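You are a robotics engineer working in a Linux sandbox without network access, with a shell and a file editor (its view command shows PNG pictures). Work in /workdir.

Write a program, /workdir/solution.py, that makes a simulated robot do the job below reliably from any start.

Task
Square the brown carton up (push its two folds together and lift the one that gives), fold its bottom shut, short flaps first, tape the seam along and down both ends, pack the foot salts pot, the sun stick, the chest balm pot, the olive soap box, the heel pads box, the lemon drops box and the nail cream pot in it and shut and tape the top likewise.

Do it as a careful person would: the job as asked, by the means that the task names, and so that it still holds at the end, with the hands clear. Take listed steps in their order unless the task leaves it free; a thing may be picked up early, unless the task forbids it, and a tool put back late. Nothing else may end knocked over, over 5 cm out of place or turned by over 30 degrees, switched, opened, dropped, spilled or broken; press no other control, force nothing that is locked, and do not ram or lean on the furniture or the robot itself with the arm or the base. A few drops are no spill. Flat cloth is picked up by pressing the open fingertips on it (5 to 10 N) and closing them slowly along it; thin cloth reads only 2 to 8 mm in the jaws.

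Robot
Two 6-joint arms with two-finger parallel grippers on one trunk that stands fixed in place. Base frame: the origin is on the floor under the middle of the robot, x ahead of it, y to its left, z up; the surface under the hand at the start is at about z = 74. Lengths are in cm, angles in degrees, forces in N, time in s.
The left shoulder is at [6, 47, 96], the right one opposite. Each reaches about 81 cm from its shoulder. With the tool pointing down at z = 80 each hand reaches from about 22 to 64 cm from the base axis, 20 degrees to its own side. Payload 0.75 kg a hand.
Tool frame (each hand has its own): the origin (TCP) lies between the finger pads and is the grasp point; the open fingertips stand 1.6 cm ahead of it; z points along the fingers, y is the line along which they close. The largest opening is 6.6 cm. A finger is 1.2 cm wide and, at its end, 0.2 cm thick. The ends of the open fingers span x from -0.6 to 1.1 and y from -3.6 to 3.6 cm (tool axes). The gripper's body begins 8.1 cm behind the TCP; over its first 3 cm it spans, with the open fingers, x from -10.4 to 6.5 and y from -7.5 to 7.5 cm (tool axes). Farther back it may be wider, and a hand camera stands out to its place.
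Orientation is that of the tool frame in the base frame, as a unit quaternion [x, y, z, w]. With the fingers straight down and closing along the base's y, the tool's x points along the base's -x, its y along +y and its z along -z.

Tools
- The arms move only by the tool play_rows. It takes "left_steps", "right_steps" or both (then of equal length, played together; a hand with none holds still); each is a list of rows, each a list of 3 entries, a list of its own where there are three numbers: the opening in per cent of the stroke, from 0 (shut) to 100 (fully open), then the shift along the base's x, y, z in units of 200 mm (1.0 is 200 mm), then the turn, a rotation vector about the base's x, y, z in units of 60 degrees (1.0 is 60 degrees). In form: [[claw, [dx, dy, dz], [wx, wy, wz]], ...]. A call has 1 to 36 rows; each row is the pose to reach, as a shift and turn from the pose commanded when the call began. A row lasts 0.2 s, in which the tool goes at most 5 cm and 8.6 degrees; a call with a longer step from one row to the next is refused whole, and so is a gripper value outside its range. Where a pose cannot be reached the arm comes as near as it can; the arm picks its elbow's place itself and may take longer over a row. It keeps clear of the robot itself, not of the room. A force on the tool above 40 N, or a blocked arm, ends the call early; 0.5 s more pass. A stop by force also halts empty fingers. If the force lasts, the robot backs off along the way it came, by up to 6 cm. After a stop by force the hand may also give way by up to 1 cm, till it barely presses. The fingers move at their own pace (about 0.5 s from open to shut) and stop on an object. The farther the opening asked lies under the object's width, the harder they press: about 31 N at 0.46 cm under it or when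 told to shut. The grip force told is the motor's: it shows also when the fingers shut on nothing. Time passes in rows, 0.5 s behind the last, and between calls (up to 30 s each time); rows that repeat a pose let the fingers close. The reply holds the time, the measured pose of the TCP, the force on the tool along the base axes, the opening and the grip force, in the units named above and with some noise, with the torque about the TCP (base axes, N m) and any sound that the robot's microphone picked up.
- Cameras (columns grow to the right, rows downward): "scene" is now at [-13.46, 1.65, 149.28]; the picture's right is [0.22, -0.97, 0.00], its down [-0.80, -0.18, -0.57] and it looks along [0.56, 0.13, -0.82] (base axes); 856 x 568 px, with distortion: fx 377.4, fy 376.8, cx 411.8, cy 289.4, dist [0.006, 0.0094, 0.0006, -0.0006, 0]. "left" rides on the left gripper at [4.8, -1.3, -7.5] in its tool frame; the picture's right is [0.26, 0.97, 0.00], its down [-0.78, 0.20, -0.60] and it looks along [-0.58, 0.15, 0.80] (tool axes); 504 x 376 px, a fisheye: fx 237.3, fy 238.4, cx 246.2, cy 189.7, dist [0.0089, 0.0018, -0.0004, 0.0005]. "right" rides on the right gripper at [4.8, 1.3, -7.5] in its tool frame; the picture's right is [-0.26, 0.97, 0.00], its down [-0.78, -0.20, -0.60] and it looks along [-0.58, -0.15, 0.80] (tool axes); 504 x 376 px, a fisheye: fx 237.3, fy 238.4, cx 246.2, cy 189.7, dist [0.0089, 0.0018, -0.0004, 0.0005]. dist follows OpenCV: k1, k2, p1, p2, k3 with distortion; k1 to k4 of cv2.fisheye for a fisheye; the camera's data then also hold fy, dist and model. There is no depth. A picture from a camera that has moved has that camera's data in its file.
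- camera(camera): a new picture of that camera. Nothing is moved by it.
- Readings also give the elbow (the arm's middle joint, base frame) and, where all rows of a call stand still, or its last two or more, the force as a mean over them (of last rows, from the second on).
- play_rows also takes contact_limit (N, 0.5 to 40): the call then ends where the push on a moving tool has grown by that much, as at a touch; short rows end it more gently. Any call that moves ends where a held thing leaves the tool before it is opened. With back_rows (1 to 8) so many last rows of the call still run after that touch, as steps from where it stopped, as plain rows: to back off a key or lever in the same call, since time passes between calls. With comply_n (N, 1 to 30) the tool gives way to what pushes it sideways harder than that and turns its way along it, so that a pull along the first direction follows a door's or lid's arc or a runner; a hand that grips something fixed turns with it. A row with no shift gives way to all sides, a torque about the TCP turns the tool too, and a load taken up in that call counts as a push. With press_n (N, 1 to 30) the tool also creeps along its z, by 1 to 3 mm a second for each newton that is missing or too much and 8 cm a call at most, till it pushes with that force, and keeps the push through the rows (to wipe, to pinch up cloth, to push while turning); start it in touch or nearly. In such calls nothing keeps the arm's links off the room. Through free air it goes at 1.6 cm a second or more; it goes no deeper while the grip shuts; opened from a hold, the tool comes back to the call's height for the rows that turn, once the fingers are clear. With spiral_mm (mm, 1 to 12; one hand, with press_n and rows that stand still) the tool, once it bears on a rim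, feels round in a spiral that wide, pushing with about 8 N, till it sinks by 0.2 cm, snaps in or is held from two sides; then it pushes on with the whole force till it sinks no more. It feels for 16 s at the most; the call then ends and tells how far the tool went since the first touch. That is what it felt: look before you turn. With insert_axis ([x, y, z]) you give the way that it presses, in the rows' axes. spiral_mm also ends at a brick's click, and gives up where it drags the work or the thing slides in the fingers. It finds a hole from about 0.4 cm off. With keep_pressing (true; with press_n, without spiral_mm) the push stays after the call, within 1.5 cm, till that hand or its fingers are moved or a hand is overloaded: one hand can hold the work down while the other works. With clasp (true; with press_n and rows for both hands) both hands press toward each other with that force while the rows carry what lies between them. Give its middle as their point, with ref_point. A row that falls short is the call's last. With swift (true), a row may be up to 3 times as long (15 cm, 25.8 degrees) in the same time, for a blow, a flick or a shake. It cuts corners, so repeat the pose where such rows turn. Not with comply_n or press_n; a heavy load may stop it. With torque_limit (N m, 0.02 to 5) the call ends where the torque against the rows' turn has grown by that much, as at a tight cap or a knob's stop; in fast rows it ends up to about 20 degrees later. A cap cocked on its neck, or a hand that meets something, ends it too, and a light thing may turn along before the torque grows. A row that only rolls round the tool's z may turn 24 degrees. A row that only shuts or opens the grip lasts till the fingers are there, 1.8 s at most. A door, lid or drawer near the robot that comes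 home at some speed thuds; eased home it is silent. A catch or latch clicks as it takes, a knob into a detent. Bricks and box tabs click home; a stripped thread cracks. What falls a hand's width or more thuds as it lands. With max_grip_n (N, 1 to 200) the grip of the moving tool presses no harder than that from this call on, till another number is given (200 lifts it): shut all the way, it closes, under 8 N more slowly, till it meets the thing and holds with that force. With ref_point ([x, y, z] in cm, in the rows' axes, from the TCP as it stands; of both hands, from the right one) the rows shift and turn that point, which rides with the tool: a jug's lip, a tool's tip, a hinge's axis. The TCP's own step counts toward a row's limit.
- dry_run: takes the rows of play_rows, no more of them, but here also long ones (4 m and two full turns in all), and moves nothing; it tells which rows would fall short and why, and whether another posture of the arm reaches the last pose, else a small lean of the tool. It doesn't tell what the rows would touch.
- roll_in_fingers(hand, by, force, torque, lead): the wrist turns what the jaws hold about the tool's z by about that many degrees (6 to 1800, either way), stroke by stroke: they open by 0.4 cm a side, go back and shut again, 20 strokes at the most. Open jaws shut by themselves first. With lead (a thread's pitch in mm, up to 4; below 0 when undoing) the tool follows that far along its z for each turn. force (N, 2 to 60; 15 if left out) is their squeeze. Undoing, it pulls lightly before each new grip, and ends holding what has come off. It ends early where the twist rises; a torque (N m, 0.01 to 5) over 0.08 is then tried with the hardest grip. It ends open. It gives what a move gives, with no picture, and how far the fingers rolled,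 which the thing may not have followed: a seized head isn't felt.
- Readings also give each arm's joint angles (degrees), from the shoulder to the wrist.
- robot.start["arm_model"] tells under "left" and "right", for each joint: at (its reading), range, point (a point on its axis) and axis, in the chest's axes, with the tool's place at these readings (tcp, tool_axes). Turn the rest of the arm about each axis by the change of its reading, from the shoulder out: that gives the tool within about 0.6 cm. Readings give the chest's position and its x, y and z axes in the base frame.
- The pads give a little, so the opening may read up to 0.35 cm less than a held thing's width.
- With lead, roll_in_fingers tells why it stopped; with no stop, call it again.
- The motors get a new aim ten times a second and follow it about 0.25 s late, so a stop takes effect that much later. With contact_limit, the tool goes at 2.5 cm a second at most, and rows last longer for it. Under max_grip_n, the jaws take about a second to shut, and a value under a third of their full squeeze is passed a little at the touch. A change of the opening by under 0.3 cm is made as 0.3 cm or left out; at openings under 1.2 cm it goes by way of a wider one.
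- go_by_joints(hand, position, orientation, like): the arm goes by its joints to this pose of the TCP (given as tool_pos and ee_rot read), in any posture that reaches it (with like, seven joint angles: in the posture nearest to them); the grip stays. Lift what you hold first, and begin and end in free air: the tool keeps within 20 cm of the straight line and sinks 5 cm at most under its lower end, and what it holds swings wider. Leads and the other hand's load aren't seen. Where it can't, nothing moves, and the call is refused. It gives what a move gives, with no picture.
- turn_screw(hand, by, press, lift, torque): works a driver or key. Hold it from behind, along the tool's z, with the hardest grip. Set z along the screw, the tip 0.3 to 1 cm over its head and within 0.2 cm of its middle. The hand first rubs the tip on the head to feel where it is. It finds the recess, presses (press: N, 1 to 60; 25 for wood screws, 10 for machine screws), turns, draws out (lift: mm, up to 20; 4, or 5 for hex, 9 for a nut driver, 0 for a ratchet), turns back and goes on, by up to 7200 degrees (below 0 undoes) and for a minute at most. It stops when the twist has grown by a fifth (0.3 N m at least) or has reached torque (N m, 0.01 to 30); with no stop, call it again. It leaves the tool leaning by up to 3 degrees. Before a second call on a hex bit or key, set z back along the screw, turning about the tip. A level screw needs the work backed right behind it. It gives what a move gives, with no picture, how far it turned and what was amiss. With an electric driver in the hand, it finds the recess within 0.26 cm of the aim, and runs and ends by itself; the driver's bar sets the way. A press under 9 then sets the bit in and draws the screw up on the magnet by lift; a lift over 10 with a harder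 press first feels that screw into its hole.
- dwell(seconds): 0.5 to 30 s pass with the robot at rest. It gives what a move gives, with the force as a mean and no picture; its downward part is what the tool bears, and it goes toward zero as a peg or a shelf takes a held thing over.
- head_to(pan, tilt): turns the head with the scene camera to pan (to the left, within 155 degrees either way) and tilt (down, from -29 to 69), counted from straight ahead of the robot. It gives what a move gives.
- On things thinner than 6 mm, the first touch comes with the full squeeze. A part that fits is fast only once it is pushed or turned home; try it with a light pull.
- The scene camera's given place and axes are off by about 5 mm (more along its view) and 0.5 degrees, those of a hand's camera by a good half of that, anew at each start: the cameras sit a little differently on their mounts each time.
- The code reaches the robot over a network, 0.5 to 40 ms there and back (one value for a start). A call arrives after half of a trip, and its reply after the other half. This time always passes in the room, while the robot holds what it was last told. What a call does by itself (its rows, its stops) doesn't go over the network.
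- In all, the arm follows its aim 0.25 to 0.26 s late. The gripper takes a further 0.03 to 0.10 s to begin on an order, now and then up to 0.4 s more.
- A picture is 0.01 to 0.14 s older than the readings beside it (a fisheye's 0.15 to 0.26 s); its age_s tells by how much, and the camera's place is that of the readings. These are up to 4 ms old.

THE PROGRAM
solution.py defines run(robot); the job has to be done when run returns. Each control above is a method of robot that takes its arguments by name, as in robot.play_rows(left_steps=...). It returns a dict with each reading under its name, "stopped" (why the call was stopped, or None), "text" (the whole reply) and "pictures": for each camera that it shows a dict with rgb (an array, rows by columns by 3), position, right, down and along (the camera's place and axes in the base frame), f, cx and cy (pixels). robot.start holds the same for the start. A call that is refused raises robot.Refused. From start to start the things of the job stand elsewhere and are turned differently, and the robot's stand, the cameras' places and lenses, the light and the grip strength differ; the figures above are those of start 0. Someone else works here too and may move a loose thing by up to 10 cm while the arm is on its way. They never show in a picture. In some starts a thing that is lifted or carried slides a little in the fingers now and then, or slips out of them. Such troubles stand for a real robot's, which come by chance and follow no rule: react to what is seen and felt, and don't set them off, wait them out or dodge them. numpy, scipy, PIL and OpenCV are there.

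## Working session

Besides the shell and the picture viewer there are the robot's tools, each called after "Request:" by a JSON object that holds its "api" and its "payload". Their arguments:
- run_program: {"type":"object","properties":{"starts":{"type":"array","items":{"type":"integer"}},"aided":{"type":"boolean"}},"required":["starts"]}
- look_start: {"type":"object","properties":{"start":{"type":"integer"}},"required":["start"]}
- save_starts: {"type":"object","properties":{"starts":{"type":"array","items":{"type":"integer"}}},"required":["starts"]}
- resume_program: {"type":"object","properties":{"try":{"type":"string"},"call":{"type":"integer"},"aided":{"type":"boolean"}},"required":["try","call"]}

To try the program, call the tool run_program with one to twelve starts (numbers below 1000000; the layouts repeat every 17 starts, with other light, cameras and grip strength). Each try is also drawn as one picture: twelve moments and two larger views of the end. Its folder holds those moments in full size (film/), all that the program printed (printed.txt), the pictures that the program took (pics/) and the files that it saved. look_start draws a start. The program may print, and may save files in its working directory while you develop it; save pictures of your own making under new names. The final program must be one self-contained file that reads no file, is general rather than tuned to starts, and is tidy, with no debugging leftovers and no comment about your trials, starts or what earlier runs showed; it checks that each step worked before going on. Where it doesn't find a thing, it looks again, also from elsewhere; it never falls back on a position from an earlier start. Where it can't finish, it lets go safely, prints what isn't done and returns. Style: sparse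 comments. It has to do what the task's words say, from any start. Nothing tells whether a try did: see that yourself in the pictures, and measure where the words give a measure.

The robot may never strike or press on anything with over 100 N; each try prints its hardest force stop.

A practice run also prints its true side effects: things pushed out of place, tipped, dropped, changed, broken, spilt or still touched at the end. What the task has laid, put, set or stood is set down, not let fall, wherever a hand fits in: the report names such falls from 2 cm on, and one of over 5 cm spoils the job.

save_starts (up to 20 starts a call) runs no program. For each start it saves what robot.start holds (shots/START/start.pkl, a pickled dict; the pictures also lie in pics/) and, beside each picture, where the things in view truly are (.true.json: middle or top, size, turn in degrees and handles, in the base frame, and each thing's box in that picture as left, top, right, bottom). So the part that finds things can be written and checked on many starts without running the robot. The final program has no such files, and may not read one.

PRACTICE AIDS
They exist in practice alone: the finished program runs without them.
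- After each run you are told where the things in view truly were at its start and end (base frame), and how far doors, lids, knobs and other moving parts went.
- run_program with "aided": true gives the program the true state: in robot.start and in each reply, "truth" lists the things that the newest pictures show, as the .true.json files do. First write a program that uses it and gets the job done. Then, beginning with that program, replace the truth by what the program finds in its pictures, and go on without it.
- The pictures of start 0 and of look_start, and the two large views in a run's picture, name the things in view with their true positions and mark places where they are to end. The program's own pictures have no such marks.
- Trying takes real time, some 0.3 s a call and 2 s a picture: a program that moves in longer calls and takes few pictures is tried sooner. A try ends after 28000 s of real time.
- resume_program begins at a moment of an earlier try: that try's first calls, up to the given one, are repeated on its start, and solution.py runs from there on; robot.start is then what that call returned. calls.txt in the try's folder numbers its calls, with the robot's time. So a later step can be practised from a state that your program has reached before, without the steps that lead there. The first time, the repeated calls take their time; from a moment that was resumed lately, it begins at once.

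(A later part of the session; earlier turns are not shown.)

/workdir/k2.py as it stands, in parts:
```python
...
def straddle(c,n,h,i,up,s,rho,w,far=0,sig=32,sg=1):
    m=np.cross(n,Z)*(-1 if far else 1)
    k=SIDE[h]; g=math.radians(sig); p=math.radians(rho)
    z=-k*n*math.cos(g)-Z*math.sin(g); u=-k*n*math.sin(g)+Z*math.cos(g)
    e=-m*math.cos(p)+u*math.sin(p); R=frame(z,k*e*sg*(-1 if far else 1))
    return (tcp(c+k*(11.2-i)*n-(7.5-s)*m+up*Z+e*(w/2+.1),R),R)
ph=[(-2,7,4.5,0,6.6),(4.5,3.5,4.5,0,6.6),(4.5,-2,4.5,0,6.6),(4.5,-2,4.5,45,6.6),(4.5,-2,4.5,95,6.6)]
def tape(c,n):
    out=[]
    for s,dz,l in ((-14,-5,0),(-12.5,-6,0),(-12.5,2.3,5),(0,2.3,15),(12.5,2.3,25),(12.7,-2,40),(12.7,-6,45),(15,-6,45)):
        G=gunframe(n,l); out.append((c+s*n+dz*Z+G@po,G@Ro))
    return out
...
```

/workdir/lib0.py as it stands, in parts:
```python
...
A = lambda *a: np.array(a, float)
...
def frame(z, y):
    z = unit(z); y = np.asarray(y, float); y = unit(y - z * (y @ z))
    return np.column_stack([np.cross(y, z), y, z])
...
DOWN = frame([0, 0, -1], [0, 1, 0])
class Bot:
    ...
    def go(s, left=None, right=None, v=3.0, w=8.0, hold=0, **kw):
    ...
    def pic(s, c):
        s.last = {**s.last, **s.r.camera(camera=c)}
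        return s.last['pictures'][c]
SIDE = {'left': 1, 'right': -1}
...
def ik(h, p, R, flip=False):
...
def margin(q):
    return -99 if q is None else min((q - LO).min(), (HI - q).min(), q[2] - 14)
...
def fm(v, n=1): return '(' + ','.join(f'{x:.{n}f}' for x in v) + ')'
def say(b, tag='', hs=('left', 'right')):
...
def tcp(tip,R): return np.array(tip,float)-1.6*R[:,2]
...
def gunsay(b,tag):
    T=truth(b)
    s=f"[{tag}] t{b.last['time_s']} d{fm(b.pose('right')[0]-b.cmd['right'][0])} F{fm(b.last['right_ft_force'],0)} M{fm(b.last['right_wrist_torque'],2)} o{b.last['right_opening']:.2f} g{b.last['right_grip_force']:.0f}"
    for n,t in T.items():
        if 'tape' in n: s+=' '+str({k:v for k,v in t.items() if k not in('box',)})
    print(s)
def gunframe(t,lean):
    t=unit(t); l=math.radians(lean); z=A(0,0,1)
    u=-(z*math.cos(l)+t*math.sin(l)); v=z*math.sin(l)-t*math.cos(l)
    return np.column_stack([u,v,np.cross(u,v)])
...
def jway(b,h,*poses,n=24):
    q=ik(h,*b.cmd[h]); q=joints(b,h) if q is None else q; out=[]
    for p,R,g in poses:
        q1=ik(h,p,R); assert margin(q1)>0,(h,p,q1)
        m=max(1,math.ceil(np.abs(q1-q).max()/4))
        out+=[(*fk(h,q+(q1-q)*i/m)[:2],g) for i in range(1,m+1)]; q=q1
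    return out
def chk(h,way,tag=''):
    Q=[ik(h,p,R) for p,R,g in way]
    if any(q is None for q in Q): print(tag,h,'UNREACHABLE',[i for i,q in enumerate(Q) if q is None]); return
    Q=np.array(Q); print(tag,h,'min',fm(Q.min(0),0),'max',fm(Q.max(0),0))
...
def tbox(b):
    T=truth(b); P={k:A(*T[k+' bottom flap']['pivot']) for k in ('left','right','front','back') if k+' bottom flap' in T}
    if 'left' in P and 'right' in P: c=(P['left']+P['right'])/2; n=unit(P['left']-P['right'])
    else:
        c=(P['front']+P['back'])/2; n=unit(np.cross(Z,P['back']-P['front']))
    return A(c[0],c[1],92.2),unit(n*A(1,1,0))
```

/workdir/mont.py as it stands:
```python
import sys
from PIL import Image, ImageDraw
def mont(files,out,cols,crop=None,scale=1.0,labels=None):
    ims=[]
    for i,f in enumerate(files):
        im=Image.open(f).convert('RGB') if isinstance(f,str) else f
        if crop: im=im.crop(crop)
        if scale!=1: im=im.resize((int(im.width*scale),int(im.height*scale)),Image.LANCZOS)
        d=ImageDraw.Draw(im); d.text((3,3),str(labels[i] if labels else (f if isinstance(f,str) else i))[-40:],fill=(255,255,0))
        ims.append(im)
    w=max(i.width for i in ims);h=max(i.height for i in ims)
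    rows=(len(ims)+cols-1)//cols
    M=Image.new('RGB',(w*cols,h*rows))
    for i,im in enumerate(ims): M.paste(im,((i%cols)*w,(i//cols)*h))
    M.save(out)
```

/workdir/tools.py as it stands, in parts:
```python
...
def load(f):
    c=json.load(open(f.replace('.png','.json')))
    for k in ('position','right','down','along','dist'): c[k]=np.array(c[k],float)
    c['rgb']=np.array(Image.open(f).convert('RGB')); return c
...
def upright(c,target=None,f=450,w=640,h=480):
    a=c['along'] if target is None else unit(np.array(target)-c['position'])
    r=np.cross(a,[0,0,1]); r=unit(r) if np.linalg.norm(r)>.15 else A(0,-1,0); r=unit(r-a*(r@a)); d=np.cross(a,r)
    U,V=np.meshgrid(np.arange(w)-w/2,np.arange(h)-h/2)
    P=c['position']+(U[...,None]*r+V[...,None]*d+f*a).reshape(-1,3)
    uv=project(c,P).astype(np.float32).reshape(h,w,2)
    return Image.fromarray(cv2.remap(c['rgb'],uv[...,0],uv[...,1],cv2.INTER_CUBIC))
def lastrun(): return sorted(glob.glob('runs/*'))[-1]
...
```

```bash
cd /workdir && cat > k3.py <<'EOF'
from k2 import *
for yaw,cx,cy in ((0,38,-5),(20,38,-12),(30,38,-12),(40,38,-9),(75,37,-8)):
    n=A(-math.sin(math.radians(yaw)),math.cos(math.radians(yaw)),0)
    print('==',yaw,cx,cy)
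    for hz in (92.2,85):
        c=A(cx,cy,hz)
        print(' tape',*[fm(q,0) if q is not None else None for q in (ik('right',*p) for p in tape(c,n))])
        for h in SIDE: print(' ',h,*[fm(q,0) if q is not None else None for q in (ik(h,*straddle(c,n,h,*x,far=f)) for x,f in ((ph[0],0),(ph[2],0),(ph[4],0),(ph[2],1),(ph[4],1)))])
EOF
python3 k3.py
```

```text
== 0 38 -5
 tape (56,-9,113,-54,55,-100) (58,-6,112,-55,55,-97) (60,-4,93,-49,70,-113) (70,34,39,-53,93,-127) None None None None
  left (39,2,119,74,44,78) (47,19,114,94,36,58) (44,21,104,81,38,168) (35,34,89,75,46,74) (40,28,93,74,43,-17)
  right (22,-7,129,70,56,71) (34,10,129,91,45,50) (33,12,119,82,46,157) (24,26,102,75,53,63) (28,19,108,76,50,-28)
 tape (56,-4,122,-64,47,-84) (58,-0,121,-65,48,-81) (60,-2,105,-54,61,-101) (70,31,59,-54,83,-114) None None None None
  left (39,11,124,89,41,58) (47,30,115,109,38,39) (44,30,106,96,37,150) (35,42,90,84,44,61) (40,36,95,86,41,-32)
  right (22,3,135,81,53,52) (34,23,130,104,47,31) (33,22,121,94,46,139) (24,35,103,83,51,50) (28,28,110,86,48,-43)
== 20 38 -12
 tape (31,-14,118,-20,25,-155) (34,-13,119,-27,25,-147) (39,-14,104,-27,43,-151) (66,5,84,-48,65,-131) (79,43,26,-54,92,-145) None None None
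  left (64,6,114,59,6,118) (65,25,104,150,8,28) (61,26,96,88,8,-178) (49,30,96,95,18,73) (54,28,93,80,14,-4)
  right (5,9,109,55,87,59) (15,17,118,63,71,48) (18,19,108,63,73,152) (16,36,84,60,77,62) (18,27,94,61,75,-33)
 tape (31,-9,128,-44,12,-130) (34,-7,128,-57,13,-115) (39,-12,116,-37,31,-139) (66,6,96,-54,56,-119) (79,37,51,-55,81,-129) None None None
  left (64,14,119,155,11,22) (65,35,105,167,18,10) (61,34,99,141,13,128) (49,39,97,121,21,45) (54,36,95,119,16,-44)
  right (5,16,114,56,80,48) (15,28,119,68,66,36) (18,28,110,66,68,141) (16,44,85,62,73,54) (18,35,96,64,71,-42)
== 30 38 -12
 tape (25,-9,113,9,24,169) (28,-9,115,4,21,175) (33,-11,101,-9,38,-174) (63,0,89,-44,55,-140) (81,26,55,-53,78,-139) (86,42,43,-62,86,-144) (88,48,43,-64,86,-142) (89,58,25,-64,91,-149)
  left (73,8,110,-69,12,-105) (71,27,100,-118,11,-56) (66,26,96,-85,5,3) (54,27,102,138,8,38) (59,26,96,88,1,-4)
  right (6,18,96,51,96,57) (15,24,107,56,80,48) (18,25,97,57,82,151) (18,44,69,56,87,64) (19,34,82,57,85,-32)
 tape (25,-4,122,22,10,155) (28,-3,124,12,7,167) (33,-9,113,-14,24,-169) (63,2,101,-52,46,-127) (81,26,70,-56,70,-127) (86,43,56,-63,80,-132) (88,51,52,-66,81,-132) (89,58,39,-65,85,-137)
  left (73,16,115,-128,14,-45) (71,36,101,-148,18,-25) (66,34,98,-153,11,72) (54,36,103,162,17,14) (59,34,98,174,10,-90)
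  right (6,25,101,51,89,48) (15,33,108,58,74,39) (18,33,100,59,76,142) (18,51,70,57,83,57) (19,41,84,58,80,-40)
== 40 38 -9
 tape (26,-0,104,24,27,150) (29,-1,106,22,24,153) (33,-3,93,4,38,169) (63,1,88,-37,48,-150) (83,22,62,-51,70,-142) (89,35,56,-62,77,-142) (91,41,57,-65,77,-139) (92,46,47,-65,80,-142)
  left (79,8,110,-74,25,-91) (75,27,101,-99,21,-66) (69,24,99,-89,16,15) (58,21,111,-147,12,-29) (62,22,103,-102,11,-166)
  right (12,29,78,50,103,60) (19,32,93,52,88,51) (22,34,82,54,90,154) (23,57,45,55,98,71) (24,44,64,55,94,-28)
 tape (26,4,113,43,16,129) (29,5,114,44,13,130) (33,-2,105,5,24,167) (63,3,100,-47,38,-137) (83,22,75,-56,62,-130) (89,37,66,-65,71,-131) (91,45,64,-68,73,-129) (92,49,55,-67,76,-132)
  left (79,16,115,-102,25,-60) (75,36,102,-122,25,-42) (69,32,102,-122,19,49) (58,32,112,-163,22,-12) (62,30,106,-141,17,-126)
  right (12,34,84,49,96,52) (19,40,93,53,82,43) (22,41,85,54,84,146) (23,63,46,54,93,65) (24,50,66,55,88,-36)
== 75 37 -8
 tape (25,24,69,46,57,114) (26,22,74,47,54,112) (28,18,65,38,60,123) (50,-4,95,18,38,139) (82,-9,103,-35,38,-167) (95,-3,112,-69,43,-138) (99,3,117,-82,46,-124) (102,5,115,-80,49,-124)
  left (91,39,61,-59,73,-89) (85,49,60,-63,63,-84) (81,41,70,-64,60,11) (79,28,99,-76,52,-66) (79,31,86,-69,55,-172)
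  right None (26,65,28,45,127,56) None None None
 tape (25,27,79,53,49,102) (26,25,83,55,46,100) (28,18,79,45,50,111) (50,-2,106,27,25,129) (82,-7,115,-49,27,-150) (95,3,120,-85,40,-117) (99,11,122,-95,46,-105) (102,13,120,-92,48,-106)
  left (91,43,67,-63,68,-79) (85,56,61,-67,60,-76) (81,47,72,-69,56,21) (79,37,100,-84,50,-53) (79,39,89,-76,52,-160)
  right None (26,70,31,41,121,49) None None None
```

```bash
cd /workdir && cat > k4.py <<'EOF'
from k2 import *
def grip(kind):
    b=math.radians(37 if kind==1 else 45)
    return (A(-19.7,2.8,-.8) if kind==1 else A(-19,2.8,-.8)),frame([math.sin(b),0,-math.cos(b)],[0,1 if kind==1 else -1,0])
def tape(c,n,kind):
    out=[]; po,Ro=grip(kind)
    for s,dz,l in ((-14,-4,0),(-12.5,-4,0),(-12.5,2.3,3),(-6,2.3,10),(0,2.3,15),(6,2.3,20),(12.5,2.3,25),(12.7,-1,40),(12.7,-4.5,42),(14,-4.5,42)):
        G=gunframe(n,l); out.append((c+s*n+dz*Z+G@po,G@Ro))
    return out
def mg(h,poses):
    Q=[ik(h,p,R) for p,R in poses]
    if any(q is None for q in Q): return -99
    Q=np.array(Q)
    if np.abs(np.diff(Q,axis=0)).max()>150: return -50
    return min(min(margin(q) for q in Q),Q[:,4].min()-10,Q[:,2].min()-25)
ph=[(-2,7,4.5,0,6.6),(4.5,3.5,4.5,0,6.6),(4.5,-2,4.5,0,6.6),(4.5,-2,4.5,30,6.6),(4.5,-2,4.5,60,6.6),(4.5,-2,4.5,95,6.6)]
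if __name__=='__main__':
  for yaw in (0,10,20,30,40,50,60):
    n=A(-math.sin(math.radians(yaw)),math.cos(math.radians(yaw)),0)
    for cx in (34,38,42):
        row=[]
        for cy in (-2,-7,-12,-17,-22):
            cs=[A(cx,cy,hz) for hz in (92.2,85)]
            a=[min(mg('right',tape(c,n,k)) for c in cs) for k in (1,2)]
            for h in SIDE:
                a.append(max(min(max(mg(h,[straddle(c,n,h,*x,far=f,sg=sg,sig=sig) for x in ph]) for sg in (1,-1)) for f in (0,1) for c in cs) for sig in (20,32,45)))
            row.append(fm(a,0))
        print(yaw,cx,*[f'{r:18s}' for r in row])
EOF
python3 k4.py; python3 - <<'EOF'
import json
for s in range(17):
    T=json.load(open(f'/workdir/shots/{s}/pics/000_scene.true.json'))['things']
    o=[]
    for t in T:
        n=t['name']
        if 'carton' in n or 'sheet' in n: continue
        c=t.get('centre') or t.get('top'); 
        o.append(f"{n.split()[0][:4]}({c[0]:.0f},{c[1]:.0f},{t.get('yaw',0):.0f}{'L' if t.get('tilt',0)>30 else ''})")
    print(s,*o)
EOF
```

```text
0 34 (-99,-99,30,32)    (-99,-99,27,34)    (-99,-99,23,32)    (-99,-99,17,32)    (-99,-99,12,29)   
0 38 (-99,-99,28,31)    (-99,-99,24,36)    (-99,-99,21,37)    (-99,-99,15,38)    (-99,-99,5,37)    
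0 42 (-99,-99,25,28)    (-99,-99,21,31)    (-99,-99,16,33)    (-99,-99,8,36)     (-99,-99,-6,39)   
10 34 (-99,-99,25,32)    (-99,-99,20,35)    (-99,-99,15,37)    (-99,-99,10,37)    (6,5,8,34)        
10 38 (-99,-99,27,30)    (-99,-99,22,33)    (-99,-99,17,36)    (-99,-99,12,38)    (2,-9,7,35)       
10 42 (-99,-99,27,24)    (-99,-99,24,28)    (-99,-99,19,30)    (-99,-99,14,32)    (0,-99,7,34)      
20 34 (-99,-99,2,29)     (-99,-99,-2,33)    (-99,-99,-7,36)    (1,-5,-0,36)       (-50,12,8,34)     
20 38 (-99,-99,11,23)    (-99,-99,7,27)     (-99,-99,3,30)     (-3,-99,2,33)      (-50,11,10,31)    
20 42 (-99,-99,19,15)    (-99,-99,14,20)    (-99,-99,9,24)     (-50,-99,5,26)     (-50,12,-3,26)    
30 34 (-99,-99,1,22)     (-99,-99,-7,27)    (-50,-99,-7,30)    (-50,11,-1,30)     (-50,15,7,27)     
30 38 (-99,-99,-8,10)    (-99,-99,-0,20)    (-50,-99,-3,24)    (-50,12,2,25)      (-50,16,10,22)    
30 42 (-99,-99,-4,-99)   (-99,-99,-7,-99)   (-50,-99,-0,3)     (-50,14,7,9)       (-50,17,6,14)     
40 34 (-99,-99,4,-1)     (-50,-8,10,14)     (-50,13,15,22)     (-50,17,13,20)     (-50,22,11,18)    
40 38 (-99,-99,-4,-99)   (-50,-4,3,-99)     (-50,15,11,-99)    (-50,19,9,8)       (-50,22,7,11)     
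40 42 (-99,-99,-8,-99)   (-50,-7,-3,-99)    (-50,18,4,-99)     (-50,21,5,-99)     (-50,22,2,-99)    
50 34 (-50,3,25,-99)     (-50,17,25,-99)    (-50,20,23,-99)    (-50,22,18,8)      (-50,24,6,9)      
50 38 (-50,7,19,-99)     (-50,21,21,-99)    (-50,23,20,-99)    (-50,23,15,-99)    (-50,22,5,-99)    
50 42 (-50,6,13,-99)     (-50,25,16,-99)    (-50,24,16,-99)    (-50,22,14,-99)    (-50,21,3,-99)    
60 34 (-50,24,30,-99)    (-50,24,27,-99)    (-50,23,20,-99)    (-50,21,9,-99)     (-50,22,-99,-99)  
60 38 (-50,28,29,-99)    (-50,24,23,-99)    (-50,22,19,-99)    (-50,20,8,-99)     (-50,21,-99,-99)  
60 42 (-50,17,26,-99)    (-50,24,23,-99)    (-50,22,18,-99)    (-50,21,6,-99)     (-50,19,-99,-99)  
0 foot(58,31,7) sun(66,-32,-95L) ches(47,29,162) oliv(40,19,-70) heel(58,-10,-106) lemo(42,-32,17) nail(34,30,127) pack(42,-4,-90)
1 foot(54,8,25) sun(52,-23,-163) ches(62,28,-100) oliv(37,33,13) heel(66,-28,111) lemo(30,-24,28) nail(40,25,8) pack(38,-2,-90)
2 foot(58,2,83L) sun(54,-34,-14) ches(52,26,97) oliv(30,26,143) heel(58,-25,-108L) lemo(27,-33,-98) nail(37,29,-21) pack(38,-6,-90)
3 foot(64,16,-75) sun(46,-31,-70) ches(46,22,-33) oliv(37,29,-160) heel(58,-22,118) lemo(32,-28,34) nail(31,22,12) pack(41,-6,-88)
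4 foot(59,-1,-24) sun(63,-23,92) ches(61,33,-178) oliv(34,31,66) heel(57,-26,78) lemo(42,-29,69) nail(38,22,-175) pack(42,-2,-90)
5 foot(56,35,-176) sun(58,-1,156) ches(58,22,74) oliv(32,35,-146) heel(51,-19,-47) lemo(42,-22,69) nail(44,32,128) pack(42,3,-89)
6 foot(56,23,-135) sun(66,-12,92L) ches(58,14,-12) oliv(44,30,65) heel(46,-26,-89) lemo(39,-24,48) nail(31,23,-53) pack(42,-0,-89)
7 foot(47,16,97) sun(70,-29,131) ches(49,28,85) oliv(34,24,-146) heel(48,-27,-174) lemo(33,-30,178) nail(42,27,-167) pack(41,-7,-88)
8 foot(65,23,23) sun(55,-24,-44) ches(57,0,-83) oliv(39,21,-152) heel(67,-37,65) lemo(29,-26,26) nail(37,31,126) pack(41,-1,-89)
9 foot(65,18,-88L) sun(67,-30,-87L) ches(59,0,-126) oliv(35,18,94) heel(48,-31,-76) lemo(40,-30,-6) nail(31,30,-136) pack(42,-5,-89)
10 foot(70,22,72) sun(52,-22,-165) ches(47,36,31) oliv(35,36,-119) heel(62,-5,-89L) lemo(30,-27,7) nail(40,24,-113) pack(41,1,-89)
11 foot(65,24,-146) sun(46,-26,3) ches(42,33,-137) oliv(31,32,161) heel(60,-23,88L) lemo(26,-28,-58) nail(36,21,-169) pack(36,-3,-89)
12 foot(45,30,-25) sun(47,-26,165) ches(53,5,-6) oliv(32,30,118) heel(41,-27,-112) lemo(32,-28,-3) nail(31,20,164) pack(37,-3,-89)
13 foot(48,21,-136) sun(58,-7,-108L) ches(47,32,-175) oliv(39,20,123) heel(68,-26,-40) lemo(31,-27,-137) nail(27,28,122) pack(37,-2,-90)
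14 foot(66,24,-97L) sun(63,-27,-169) ches(54,29,79) oliv(44,16,162) heel(56,-32,-180) lemo(40,-31,2) nail(32,23,-135) pack(42,-6,-90)
15 foot(58,13,45) sun(54,-19,-73) ches(56,28,117) oliv(32,35,-33) heel(51,-26,-128) lemo(31,-25,125) nail(38,29,-82) pack(42,1,-87)
16 foot(65,21,83L) sun(65,-15,-92L) ches(59,-5,-84) oliv(44,26,-173) heel(54,-30,52) lemo(31,-34,11) nail(35,22,6) pack(42,-6,-90)
```

```bash
cd /workdir && cat > k5.py <<'EOF'
from k4 import *
for yaw,cx,cy in ((43,35,-12),(40,36,-14),(45,35,-15)):
    n=A(-math.sin(math.radians(yaw)),math.cos(math.radians(yaw)),0)
    print('==',yaw,cx,cy)
    for hz in (92.2,85):
        c=A(cx,cy,hz)
        print(' tape',*[fm(q,0) if q is not None else None for q in (ik('right',*p) for p in tape(c,n,2)[::3])])
        for h in SIDE:
            print(' ',h,[(sig,sg,[round(mg(h,[straddle(c,n,h,*x,far=f,sg=sg,sig=sig) for x in ph])) for f in (0,1)]) for sig in (24,32,45) for sg in (1,-1)])
        print('  L',*[fm(ik('left',*straddle(c,n,'left',*x,far=f)),0) for x,f in ((ph[0],0),(ph[2],0),(ph[5],0),(ph[2],1),(ph[5],1))])
EOF
python3 k5.py; python3 - <<'EOF'
import json,glob
for f in sorted(glob.glob('/workdir/shots/*/pics/000_*.true.json')):
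    for t in json.load(open(f))['things']:
        if 'tape' in t['name']: print(f.split('/')[3],f.split('_')[-1][:5],{k:v for k,v in t.items() if k not in('box','name')})
EOF
```

```text
== 43 35 -12
 tape (24,-4,103,22,39,-31) (48,-8,96,-14,48,6) (86,15,70,-47,75,37) (95,33,65,-59,82,42)
  left [(24, 1, [18, 11]), (24, -1, [-50, 11]), (32, 1, [15, -1]), (32, -1, [-50, 6]), (45, 1, [22, -50]), (45, -1, [22, 9])]
  right [(24, 1, [17, 9]), (24, -1, [17, -50]), (32, 1, [21, 9]), (32, -1, [21, -50]), (45, 1, [21, 11]), (45, -1, [27, -50])]
  L (86,15,101,-70,35,-91) (81,32,92,-85,28,-77) (76,28,92,-79,25,9) (65,23,108,-115,17,-54) (69,24,99,-87,19,-176)
 tape (24,0,113,31,27,-42) (48,-7,108,-19,35,12) (86,16,83,-50,66,48) (95,36,72,-61,76,52)
  left [(24, 1, [22, 19]), (24, -1, [-50, 13]), (32, 1, [15, 8]), (32, -1, [-50, 8]), (45, 1, [15, -50]), (45, -1, [14, 3])]
  right [(24, 1, [23, 10]), (24, -1, [23, -50]), (32, 1, [28, 14]), (32, -1, [28, -50]), (45, 1, [28, 20]), (45, -1, [36, -50])]
  L (86,22,106,-88,32,-69) (81,40,93,-102,29,-57) (76,36,94,-101,25,33) (65,33,109,-138,24,-29) (69,33,101,-116,21,-145)
== 40 36 -14
 tape (21,-5,105,22,39,-31) (46,-9,97,-15,48,7) (84,14,72,-47,75,38) (92,32,66,-59,83,43)
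  left [(24, 1, [14, 7]), (24, -1, [-50, 7]), (32, 1, [11, -50]), (32, -1, [-50, 2]), (45, 1, [21, -50]), (45, -1, [21, 9])]
  right [(24, 1, [17, 12]), (24, -1, [17, -50]), (32, 1, [21, 14]), (32, -1, [21, -50]), (45, 1, [21, 17]), (45, -1, [27, -50])]
  L (83,16,99,-68,30,-95) (79,33,89,-83,24,-81) (74,31,88,-74,21,1) (63,26,102,-116,13,-56) (68,27,93,-81,15,175)
 tape (21,-1,115,32,27,-43) (46,-8,110,-19,35,13) (84,15,85,-51,66,49) (92,36,74,-61,77,53)
  left [(24, 1, [18, 15]), (24, -1, [-50, 11]), (32, 1, [10, 4]), (32, -1, [-50, 4]), (45, 1, [14, -50]), (45, -1, [14, 1])]
  right [(24, 1, [24, 12]), (24, -1, [24, -50]), (32, 1, [29, 16]), (32, -1, [29, -50]), (45, 1, [29, 22]), (45, -1, [36, -50])]
  L (83,23,104,-90,28,-71) (79,42,90,-103,25,-59) (74,38,90,-101,20,29) (63,36,103,-144,19,-28) (68,35,96,-117,17,-147)
== 45 35 -15
 tape (19,-4,104,28,42,-41) (43,-12,100,-8,47,-3) (86,7,82,-47,71,38) (96,24,79,-60,78,46)
  left [(24, 1, [20, 13]), (24, -1, [-50, 13]), (32, 1, [19, -50]), (32, -1, [-50, 10]), (45, 1, [28, -50]), (45, -1, [28, 14])]
  right [(24, 1, [13, 7]), (24, -1, [13, -50]), (32, 1, [17, 9]), (32, -1, [17, -50]), (45, 1, [23, 12]), (45, -1, [23, -50])]
  L (87,21,91,-66,39,-95) (82,38,81,-75,32,-86) (77,34,82,-70,29,1) (68,27,100,-99,20,-67) (72,29,90,-77,23,176)
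 tape (19,-1,114,38,30,-53) (43,-10,112,-11,33,1) (86,8,94,-51,62,49) (96,29,86,-62,73,57)
  left [(24, 1, [23, 19]), (24, -1, [-50, 19]), (32, 1, [17, 10]), (32, -1, [-50, 10]), (45, 1, [21, -50]), (45, -1, [18, 7])]
  right [(24, 1, [20, 11]), (24, -1, [20, -50]), (32, 1, [25, 15]), (32, -1, [25, -50]), (45, 1, [32, 22]), (45, -1, [33, -50])]
  L (87,28,96,-80,35,-77) (82,45,82,-89,31,-69) (77,41,84,-88,27,21) (68,36,101,-123,24,-42) (72,37,92,-101,23,-159)
```

```bash
cd /workdir && cat >> lib0.py <<'EOF'
def yawn(yaw): return A(-math.sin(math.radians(yaw)),math.cos(math.radians(yaw)),0)
def strad(c,n,h,i,up,s,rho,w,far=0,sig=26):
    m=np.cross(n,Z)*(-1 if far else 1); f=-1 if far else 1
    k=SIDE[h]; g=math.radians(sig); p=math.radians(rho)
    z=-k*n*math.cos(g)-Z*math.sin(g); u=-k*n*math.sin(g)+Z*math.cos(g)
    e=-m*math.cos(p)+u*math.sin(p); R=frame(z,k*e*f)
    return (tcp(c+k*(11.2-i)*n-(7.5-s)*m+up*Z+e*(w/2+.1),R),R,min(100,w/.066))
def holdpose(c,n,i,up,w,sig=24):
    g=math.radians(sig); R=frame(-n*math.cos(g)-Z*math.sin(g),-np.cross(n,Z))
    return (tcp(c+(11.2-i)*n+up*Z,R),R,min(100,w/.066))
EOF
cat > e1.py <<'EOF'
def run(robot):
    b=Bot(robot); b.grip={'left':75,'right':75}
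    b.go(**{h:[(b.cmd[h][0]+A(0,8*SIDE[h],6),None,60)] for h in SIDE}); b.pic('scene')
    c,n=tbox(b); m=np.cross(n,Z); th=math.degrees(math.atan2(n[1],n[0]))
    def grip(c,th,dz=0,g=0,back=0):
        n=A(math.cos(math.radians(th)),math.sin(math.radians(th)),0); m=np.cross(n,Z)
        R=frame(n*.64-Z*.77,-m); return (tcp(c+7.7*m-3*n+Z*(4.7+dz),R)-back*R[:,2],R,g)
    c1=A(35,-12,92.2); t1=133; way=[grip(c+(c1-c)*s,th+(t1-th)*s,1.5) for s in np.linspace(0,1,12)]; chk('right',way)
    b.go(right=jway(b,'right',grip(c,th,0,60,7))+[grip(c,th,0,60)],v=3); b.go(right=[grip(c,th)],hold=3)
    b.go(right=way+[grip(c1,t1,-.7)],v=1.5,w=6); b.go(right=[grip(c1,t1,-.7,60)],hold=2); b.go(right=[grip(c1,t1,0,60,7)]); b.pic('scene'); say(b,'yawed')
    c,n=tbox(b); m=np.cross(n,Z); print(c,n)
    S=lambda h,*a: strad(c,n,h,*a,far=1)
    b.go(right=[(b.cmd['right'][0]+A(0,-3,3),None,100)])
    b.go(**{h:jway(b,h,S(h,-3,7,3.3,0,6.6)) for h in SIDE},v=4)
    for ph in ([(-3,4,3.3,0,6.6),(3,1,3.5,0,6.6)],[(3,0,4.5,r,6.6) for r in (15,30,45,55,65,75,85,95)],[(3,0,4.5,95,w) for w in (5.5,4.5,3.5,2.8,2)],[(3,0,4.5,95,6.6)]+[(3,.5,4.5,r,6.6) for r in (80,60,45,30)]+[(-3,4,4.5,30,6.6)]):
        b.go(**{h:[S(h,*a) for a in ph] for h in SIDE},v=1,w=6,hold=2); b.pic('scene'); say(b,ph[-1])
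    c,n=tbox(b); print(c,n)
    H=lambda *a: holdpose(c,n,*a)
    b.go(left=[H(-3,10,6.6),H(7,9,6.6)],right=[(b.cmd['right'][0]-5*n+5*Z,None,100)],v=2)
    for ph in ([(7,6.5,6.6),(7,5,5),(7,3.5,4)],[(7,0,4),(7,-2.5,4)]):
        b.go(left=[H(*a) for a in ph],v=.7,hold=2); b.pic('scene'); say(b,ph[-1])
    b.pic('left')
EOF
cat lib0.py e1.py > solution.py
```

```text
(no output)
```

Request:
{"api": "resume_program", "payload": {"try": "031_start3", "call": 116, "aided": true}}

```text
refused: call: 1 to 114 in that try
```

Request:
{"api": "resume_program", "payload": {"try": "031_start3", "call": 114, "aided": true}}

```text
start 3: the program crashed; ended at 250 s after 9 calls; force stops 0; side effects: none; picture: runs/033_start3/film.png
truly, at the start (base frame, cm): foot salts pot middle [63.8, 16.5, 77.7], turned -75.0 degrees; brown carton inside top [36.1, 1.3, 82.7], turned -88.0 degrees; sun stick middle [45.9, -31.3, 78.8], turned -70.0 degrees; chest balm pot middle [45.6, 22.1, 77.0], turned -33.0 degrees; olive soap box middle [37.2, 29.0, 78.6], turned -160.0 degrees; heel pads box middle [58.2, -21.8, 78.4], turned 118.0 degrees; lemon drops box middle [31.8, -27.7, 77.9], turned 34.0 degrees; nail cream pot middle [31.4, 22.3, 77.4], turned 12.0 degrees; brown carton back bottom flap middle [32.2, -13.8, 76.0], turned to 0.0 degrees (shut 90.0, open 0.0); brown carton back wall middle [41.1, -13.5, 76.0], turned to 178.0 degrees (shut 90.0, open 0.0); packing board middle [40.8, -6.1, 74.4], turned -88.0 degrees; brown carton front bottom flap middle [31.7, 1.2, 75.1], turned to 0.0 degrees (shut 90.0, open 0.0); brown carton back top flap middle [50.0, -13.3, 76.0], turned to 0.0 degrees (shut 90.0, open 0.0); brown carton left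 bottom flap middle [32.0, 4.7, 75.7], turned to 0.0 degrees (shut 90.0, open 0.0); brown carton left wall middle [40.5, 4.9, 75.7], turned to 2.0 degrees (shut 90.0, open 0.0); brown carton front top flap middle [49.5, 1.7, 75.1], turned to 0.0 degrees (shut 90.0, open 0.0)
truly, at the end (base frame, cm): brown carton middle [29.7, -17.6, 87.5], turned -46.0 degrees; foot salts pot middle [63.8, 16.5, 77.7], turned -75.0 degrees; brown carton inside top [35.2, -12.2, 92.0], turned -46.0 degrees; sun stick middle [46.0, -32.1, 78.8], turned -70.0 degrees; chest balm pot middle [46.4, 21.1, 77.0], turned -30.0 degrees; olive soap box middle [37.5, 28.3, 78.6], turned -160.0 degrees; heel pads box middle [58.3, -22.6, 78.4], turned 118.0 degrees; lemon drops box middle [32.0, -28.7, 77.9], turned 32.0 degrees; nail cream pot middle [31.7, 21.5, 77.4], turned 11.0 degrees; brown carton back bottom flap middle [40.3, -6.5, 96.4], turned to 0.7 degrees (shut 90.0, open 0.0); brown carton right bottom flap middle [40.1, -17.4, 92.4], turned to 87.6 degrees (shut 90.0, open 0.0); brown carton front bottom flap middle [31.1, -16.2, 95.9], turned to 31.5 degrees (shut 90.0, open 0.0); brown carton right wall middle [42.8, -20.0, 87.5], turned to 91.7 degrees (shut 90.0, open 0.0); brown carton back wall middle [40.3, -6.5, 87.5], turned to 88.3 degrees (shut 90.0, open 0.0); brown carton left bottom flap middle [29.9, -6.6, 92.8], turned to 81.8 degrees (shut 90.0, open 0.0); brown carton right top flap middle [42.8, -20.0, 79.1], turned to -0.0 degrees (shut 90.0, open 0.0)
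truly, parts that move: brown carton back bottom flap turns from 90 (shut) to 0 (open) degrees: 0 at the start, -1.4 to 0.7 on the way, 0.7 at the end; brown carton back wall turns from 90 (shut) to 0 (open) degrees: 178 at the start, 88.1 to 178 on the way, 88.3 at the end; brown carton front bottom flap turns from 90 (shut) to 0 (open) degrees: 0 at the start, 0 to 32.9 on the way, 31.5 at the end; brown carton back top flap turns from 90 (shut) to 0 (open) degrees: 0 at the start, 0 to 0 on the way, 0 at the end; brown carton left bottom flap turns from 90 (shut) to 0 (open) degrees: 0 at the start, 0 to 82 on the way, 81.8 at the end; brown carton left wall turns from 90 (shut) to 0 (open) degrees: 2 at the start, 2 to 91.9 on the way, 91.7 at the end; brown carton front top flap turns from 90 (shut) to 0 (open) degrees: 0 at the start, 0 to 0 on the way, 0 at the end; brown carton right bottom flap turns from 90 (shut) to 0 (open) degrees: 88 at the start, 87.6 to 88 on the way, 87.6 at the end
 right min (27,37,50,39,80,-99) max (31,40,55,40,97,-82)
[yawed] t249.4 l:d(-0.0,0.1,0.2) F(3,-2,-2) o3.9 r:d(0.3,0.0,0.9) F(-4,-2,0) o3.9 | a=92 fb=32 lb=82 rb=88 C[29.7, -17.6, 87.5] y-46.0 t90
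[ 35.  -12.   92.2] [-0.7   0.72  0.  ]
Traceback (most recent call last):
  File "solution.py", line 188, in run
    b.go(**{h:jway(b,h,S(h,-3,7,3.3,0,6.6)) for h in SIDE},v=4)
              ~~~~^^^^^^^^^^^^^^^^^^^^^^^^^
  File "solution.py", line 150, in jway
    q1=ik(h,p,R); assert margin(q1)>0,(h,p,q1)
                         ^^^^^^^^^^^^
AssertionError: ('right', array([ 51.36, -17.89,  99.9 ]), None)
```

```bash
cd /workdir && cat >> lib0.py <<'EOF'
def edgepinch(c,n,h,far,th,g,i=3.2,r=5.8,sig=20):
    k=SIDE[h]; f=1 if far else -1; m=np.cross(n,Z); t=math.radians(th); s=math.radians(sig)
    a=Z*math.cos(t)-f*m*math.sin(t); z=-k*n*math.cos(s)-a*math.sin(s); R=frame(z,np.cross(z,a))
    return (tcp(c+.4*Z+7.7*f*m+r*a+k*(11.2-i)*n,R),R,g)
EOF
cat > e1.py <<'EOF'
def run(robot):
    b=Bot(robot); b.grip={'left':60,'right':60}; b.pic('scene')
    c,n=tbox(b); m=np.cross(n,Z); print(c,n)
    b.go(right=[(b.cmd['right'][0]+A(0,-6,4),None,100)])
    P=lambda th,g,**k: edgepinch(c,n,'left',1,th,g,**k)
    way=[P(t,0) for t in range(0,90,10)]; chk('left',[P(0,80,i=-3,r=8)]+way,fm(P(0,0)[1][:,0]))
    b.go(left=jway(b,'left',P(0,80,i=-3,r=8))+[P(0,80)],v=3); b.go(left=[P(0,0)],hold=3); b.pic('scene'); say(b,'pinch')
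    b.go(left=way,v=1.5,w=6,hold=2); b.pic('scene'); say(b,'twist')
    b.go(left=[P(t,0) for t in (70,60,50,40)],v=1.5,w=6); b.go(left=[P(40,50)],hold=2); b.go(left=[P(40,50,i=-4,r=7)],v=2); b.pic('scene'); say(b,'rest')
    c,n=tbox(b); print(c,n)
    H=lambda *a: holdpose(c,n,*a)
    b.go(left=[H(-4,9,6.6),H(7,9,6.6)],v=2)
    for ph in ([(7,6.5,6.6),(7,5,5),(7,3.5,4)],[(7,0,4),(7,-2.5,4)]):
        b.go(left=[H(*a) for a in ph],v=.7,hold=2); b.pic('scene'); say(b,ph[-1])
    b.pic('left')
EOF
cat lib0.py e1.py > solution.py; tail -3 runs/033_start3/calls.txt
```

```text
121 249.4 s play_rows
122 249.4 s camera
123 250.3 s play_rows
```

Request:
{"api": "resume_program", "payload": {"try": "033_start3", "call": 122, "aided": true}}

```text
start 3: the program ran to its end; ended at 281 s after 18 calls; force stops 0; side effects: pk carton back bottom is still touched; picture: runs/034_start3/film.png
truly, at the start (base frame, cm): foot salts pot middle [63.8, 16.5, 77.7], turned -75.0 degrees; brown carton inside top [36.1, 1.3, 82.7], turned -88.0 degrees; sun stick middle [45.9, -31.3, 78.8], turned -70.0 degrees; chest balm pot middle [45.6, 22.1, 77.0], turned -33.0 degrees; olive soap box middle [37.2, 29.0, 78.6], turned -160.0 degrees; heel pads box middle [58.2, -21.8, 78.4], turned 118.0 degrees; lemon drops box middle [31.8, -27.7, 77.9], turned 34.0 degrees; nail cream pot middle [31.4, 22.3, 77.4], turned 12.0 degrees; brown carton back bottom flap middle [32.2, -13.8, 76.0], turned to 0.0 degrees (shut 90.0, open 0.0); brown carton back wall middle [41.1, -13.5, 76.0], turned to 178.0 degrees (shut 90.0, open 0.0); packing board middle [40.8, -6.1, 74.4], turned -88.0 degrees; brown carton front bottom flap middle [31.7, 1.2, 75.1], turned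 to 0.0 degrees (shut 90.0, open 0.0); brown carton back top flap middle [50.0, -13.3, 76.0], turned to 0.0 degrees (shut 90.0, open 0.0); brown carton left bottom flap middle [32.0, 4.7, 75.7], turned to 0.0 degrees (shut 90.0, open 0.0); brown carton left wall middle [40.5, 4.9, 75.7], turned to 2.0 degrees (shut 90.0, open 0.0); brown carton front top flap middle [49.5, 1.7, 75.1], turned to 0.0 degrees (shut 90.0, open 0.0)
truly, at the end (base frame, cm): brown carton middle [32.0, -18.0, 87.5], turned -33.0 degrees; foot salts pot middle [63.8, 16.5, 77.7], turned -75.0 degrees; brown carton inside top [36.3, -11.6, 92.0], turned -33.0 degrees; sun stick middle [46.0, -32.1, 78.8], turned -70.0 degrees; chest balm pot middle [46.4, 21.1, 77.0], turned -30.0 degrees; olive soap box middle [37.5, 28.3, 78.6], turned -160.0 degrees; heel pads box middle [58.3, -22.6, 78.4], turned 118.0 degrees; lemon drops box middle [32.0, -28.7, 77.9], turned 32.0 degrees; nail cream pot middle [31.7, 21.5, 77.4], turned 11.0 degrees; brown carton left bottom flap middle [30.2, -7.5, 92.2], turned to 90.0 degrees (shut 90.0, open 0.0); brown carton back bottom flap middle [38.5, -8.4, 92.6], turned to 90.3 degrees (shut 90.0, open 0.0); brown carton left wall middle [27.0, -5.4, 87.5], turned to 89.6 degrees (shut 90.0, open 0.0); brown carton front bottom flap middle [33.0, -16.5, 96.0], turned to 28.1 degrees (shut 90.0, open 0.0); brown carton back wall middle [40.6, -5.2, 87.5], turned to 90.4 degrees (shut 90.0, open 0.0); brown carton right bottom flap middle [42.5, -15.6, 92.2], turned to 90.0 degrees (shut 90.0, open 0.0); brown carton left top flap middle [27.0, -5.4, 79.0], turned to 0.0 degrees (shut 90.0, open 0.0)
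truly, parts that move: brown carton back bottom flap turns from 90 (shut) to 0 (open) degrees: 0 at the start, -1.4 to 90.3 on the way, 90.3 at the end; brown carton back wall turns from 90 (shut) to 0 (open) degrees: 178 at the start, 88.1 to 178 on the way, 90.4 at the end; brown carton front bottom flap turns from 90 (shut) to 0 (open) degrees: 0 at the start, 0 to 32.9 on the way, 28.1 at the end; brown carton back top flap turns from 90 (shut) to 0 (open) degrees: 0 at the start, -2.7 to 0 on the way, -2.7 at the end; brown carton left bottom flap turns from 90 (shut) to 0 (open) degrees: 0 at the start, 0 to 90 on the way, 90 at the end; brown carton left wall turns from 90 (shut) to 0 (open) degrees: 2 at the start, 2 to 91.9 on the way, 89.6 at the end; brown carton front top flap turns from 90 (shut) to 0 (open) degrees: 0 at the start, 0 to 0 on the way, 0 at the end; brown carton right bottom flap turns from 90 (shut) to 0 (open) degrees: 88 at the start, 85.6 to 90 on the way, 90 at the end
[ 35.  -12.   92.2] [-0.7   0.72  0.  ]
(0.2,-0.2,0.9) left min (66,1,101,-128,25,-119) max (83,36,125,-108,65,-42)
[pinch] t263.1 l:d(0.1,0.3,0.2) F(-3,5,-0) o0.2 r:d(0.5,0.1,-0.8) F(2,1,-1) o6.6 | a=92 fb=31 lb=82 rb=88 C[31.1, -17.9, 89.1] y-41.0 t96
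[twist] t267.5 l:d(-0.2,0.1,0.7) F(-0,5,6) o0.2 r:d(0.4,0.1,-0.7) F(2,1,-1) o6.6 | a=90 bb=71 fb=26 lb=89 rb=88 C[32.4, -16.5, 87.8] y-35.0 t90
[rest] t272.3 l:d(0.3,0.1,-0.3) F(2,-9,-5) o3.3 r:d(0.4,0.1,-0.7) F(3,0,-0) o6.6 | a=90 bb=33 fb=26 lb=84 rb=86 C[32.5, -16.9, 87.5] y-34.0 t90
[ 36.8  -10.55  92.2 ] [-0.83  0.56  0.  ]
[(7, 3.5, 4)] t278.2 l:d(0.3,0.4,1.0) F(1,0,5) o4.0 r:d(0.4,0.1,-0.6) F(2,0,-0) o6.6 | a=90 bb=45 fb=26 lb=86 rb=87 C[32.3, -17.6, 87.5] y-34.0 t90
[(7, -2.5, 4)] t281.0 l:d(0.1,-0.3,3.2) F(-1,2,20) o4.0 r:d(0.4,0.1,-0.6) F(2,2,-0) o6.6 | a=90 bb=90 fb=28 lb=90 rb=90 C[32.0, -18.0, 87.5] y-33.0 t90
```

```bash
cd /workdir && python3 - <<'EOF'
from tools import *
run='runs/034_start3'
fs=sorted(glob.glob(run+'/pics/*.png'),key=lambda s:int(s.split('/')[-1].split('_')[0]))
print([f.split('/')[-1] for f in fs])
sc=[f for f in fs if 'scene' in f][-5:]
ims=[upright(load(x),[36,-11,90],f=700,w=480,h=360) for x in sc]+[Image.open([f for f in fs if 'left' in f][-1]).resize((480,360))]
mont(ims,'v/a.png',3)
EOF
```

```text
['164_scene.png', '165_scene.png', '171_scene.png', '173_scene.png', '177_scene.png', '180_scene.png', '182_scene.png', '183_left.png']
```

View /workdir/v/a.png

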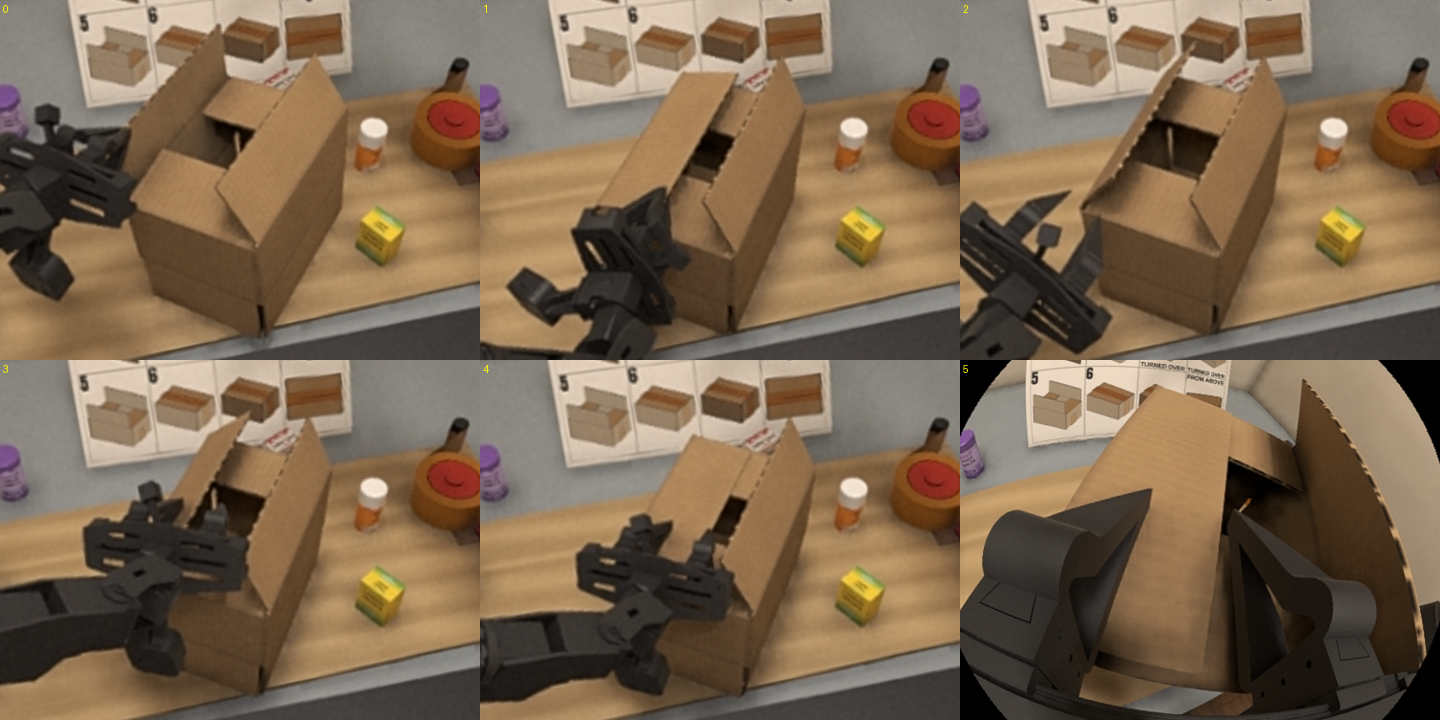

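```bash
cd /workdir && cat >> lib0.py <<'EOF'
def flat(c,n,h,i,q,up,w,sig=24):
    k=SIDE[h]; g=math.radians(sig); m=np.cross(n,Z); R=frame(-k*n*math.cos(g)-Z*math.sin(g),-k*m)
    return (tcp(c+k*(11.2-i)*n+q*m+up*Z,R),R,min(100,w/.066))
EOF
cat > e1.py <<'EOF'
def run(robot):
    b=Bot(robot); b.grip={'left':60,'right':60}; b.pic('scene')
    c,n=tbox(b); m=np.cross(n,Z); print(c,n)
    b.go(right=[(b.cmd['right'][0]+A(0,-6,4),None,0)])
    F=lambda h,*a: flat(c,n,h,*a)
    rp=[(8,-3.7,10,0),(8,-3.5,6.5,0),(8,-2.8,5,0),(8,-2.8,3,0),(8,-3.3,-2,0)]
    chk('right',[F('right',*a) for a in rp])
    b.go(right=jway(b,'right',F('right',*rp[0])),left=jway(b,'left',F('left',-3,6.5,6,6.6)),v=4)
    b.go(right=[F('right',*a) for a in rp],v=1,hold=2); b.pic('scene'); say(b,'pin')
    c,n=tbox(b); print(c,n)
    arc=lambda t,r:(7,7.7-r*math.sin(math.radians(t))-3.3+.2,.4+r*math.cos(math.radians(t))+.2,6.6)
    b.go(left=[F('left',-3,6.5,6,6.6),F('left',7,6.5,6,6.6)],v=2)
    for ph in ([arc(t,6) for t in (0,15,30,45)],[arc(t,6) for t in (60,75)]+[(7,-.3,0,5),(7,0,-2.5,4.5)]):
        b.go(left=[F('left',*a) for a in ph],v=.8,hold=2); b.pic('scene'); say(b,ph[-1])
    b.go(right=[(b.cmd['right'][0]+6*Z,None,0),(b.cmd['right'][0]+10*Z-8*n,None,100)],v=2); b.pic('scene'); say(b,'free')
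    b.pic('left')
    b.go(right=jway(b,'right',(A(30,-38,103),DOWN,100)),v=4)
    b.last={**b.last,**robot.head_to(pan=-15,tilt=50)}; b.pic('scene'); gunsay(b,'gun')
EOF
cat lib0.py e1.py > solution.py
cat > sv.py <<'EOF'
import sys
from tools import *
# sv.py run slice [f] [target]
run=sys.argv[1] if len(sys.argv)>1 and sys.argv[1]!='-' else lastrun()
if not run.startswith('runs'): run=glob.glob(f'runs/{int(run):03d}_*')[0]
sel=eval('slice('+sys.argv[2].replace(':',',')+')') if len(sys.argv)>2 else slice(1,None)
f=float(sys.argv[3]) if len(sys.argv)>3 else 620
tg=eval(sys.argv[4]) if len(sys.argv)>4 else [36,-11,90]
fs=sorted(glob.glob(run+'/pics/*.png'),key=lambda s:int(s.split('/')[-1].split('_')[0]))[sel]
mont([upright(load(x),tg,f=f,w=480,h=350) if 'scene' in x else Image.open(x).resize((469,350)) for x in fs],'v/a.png',3 if len(fs)>4 else 2,labels=[x.split('/')[-1] for x in fs])
EOF
```

```text
(no output)
```

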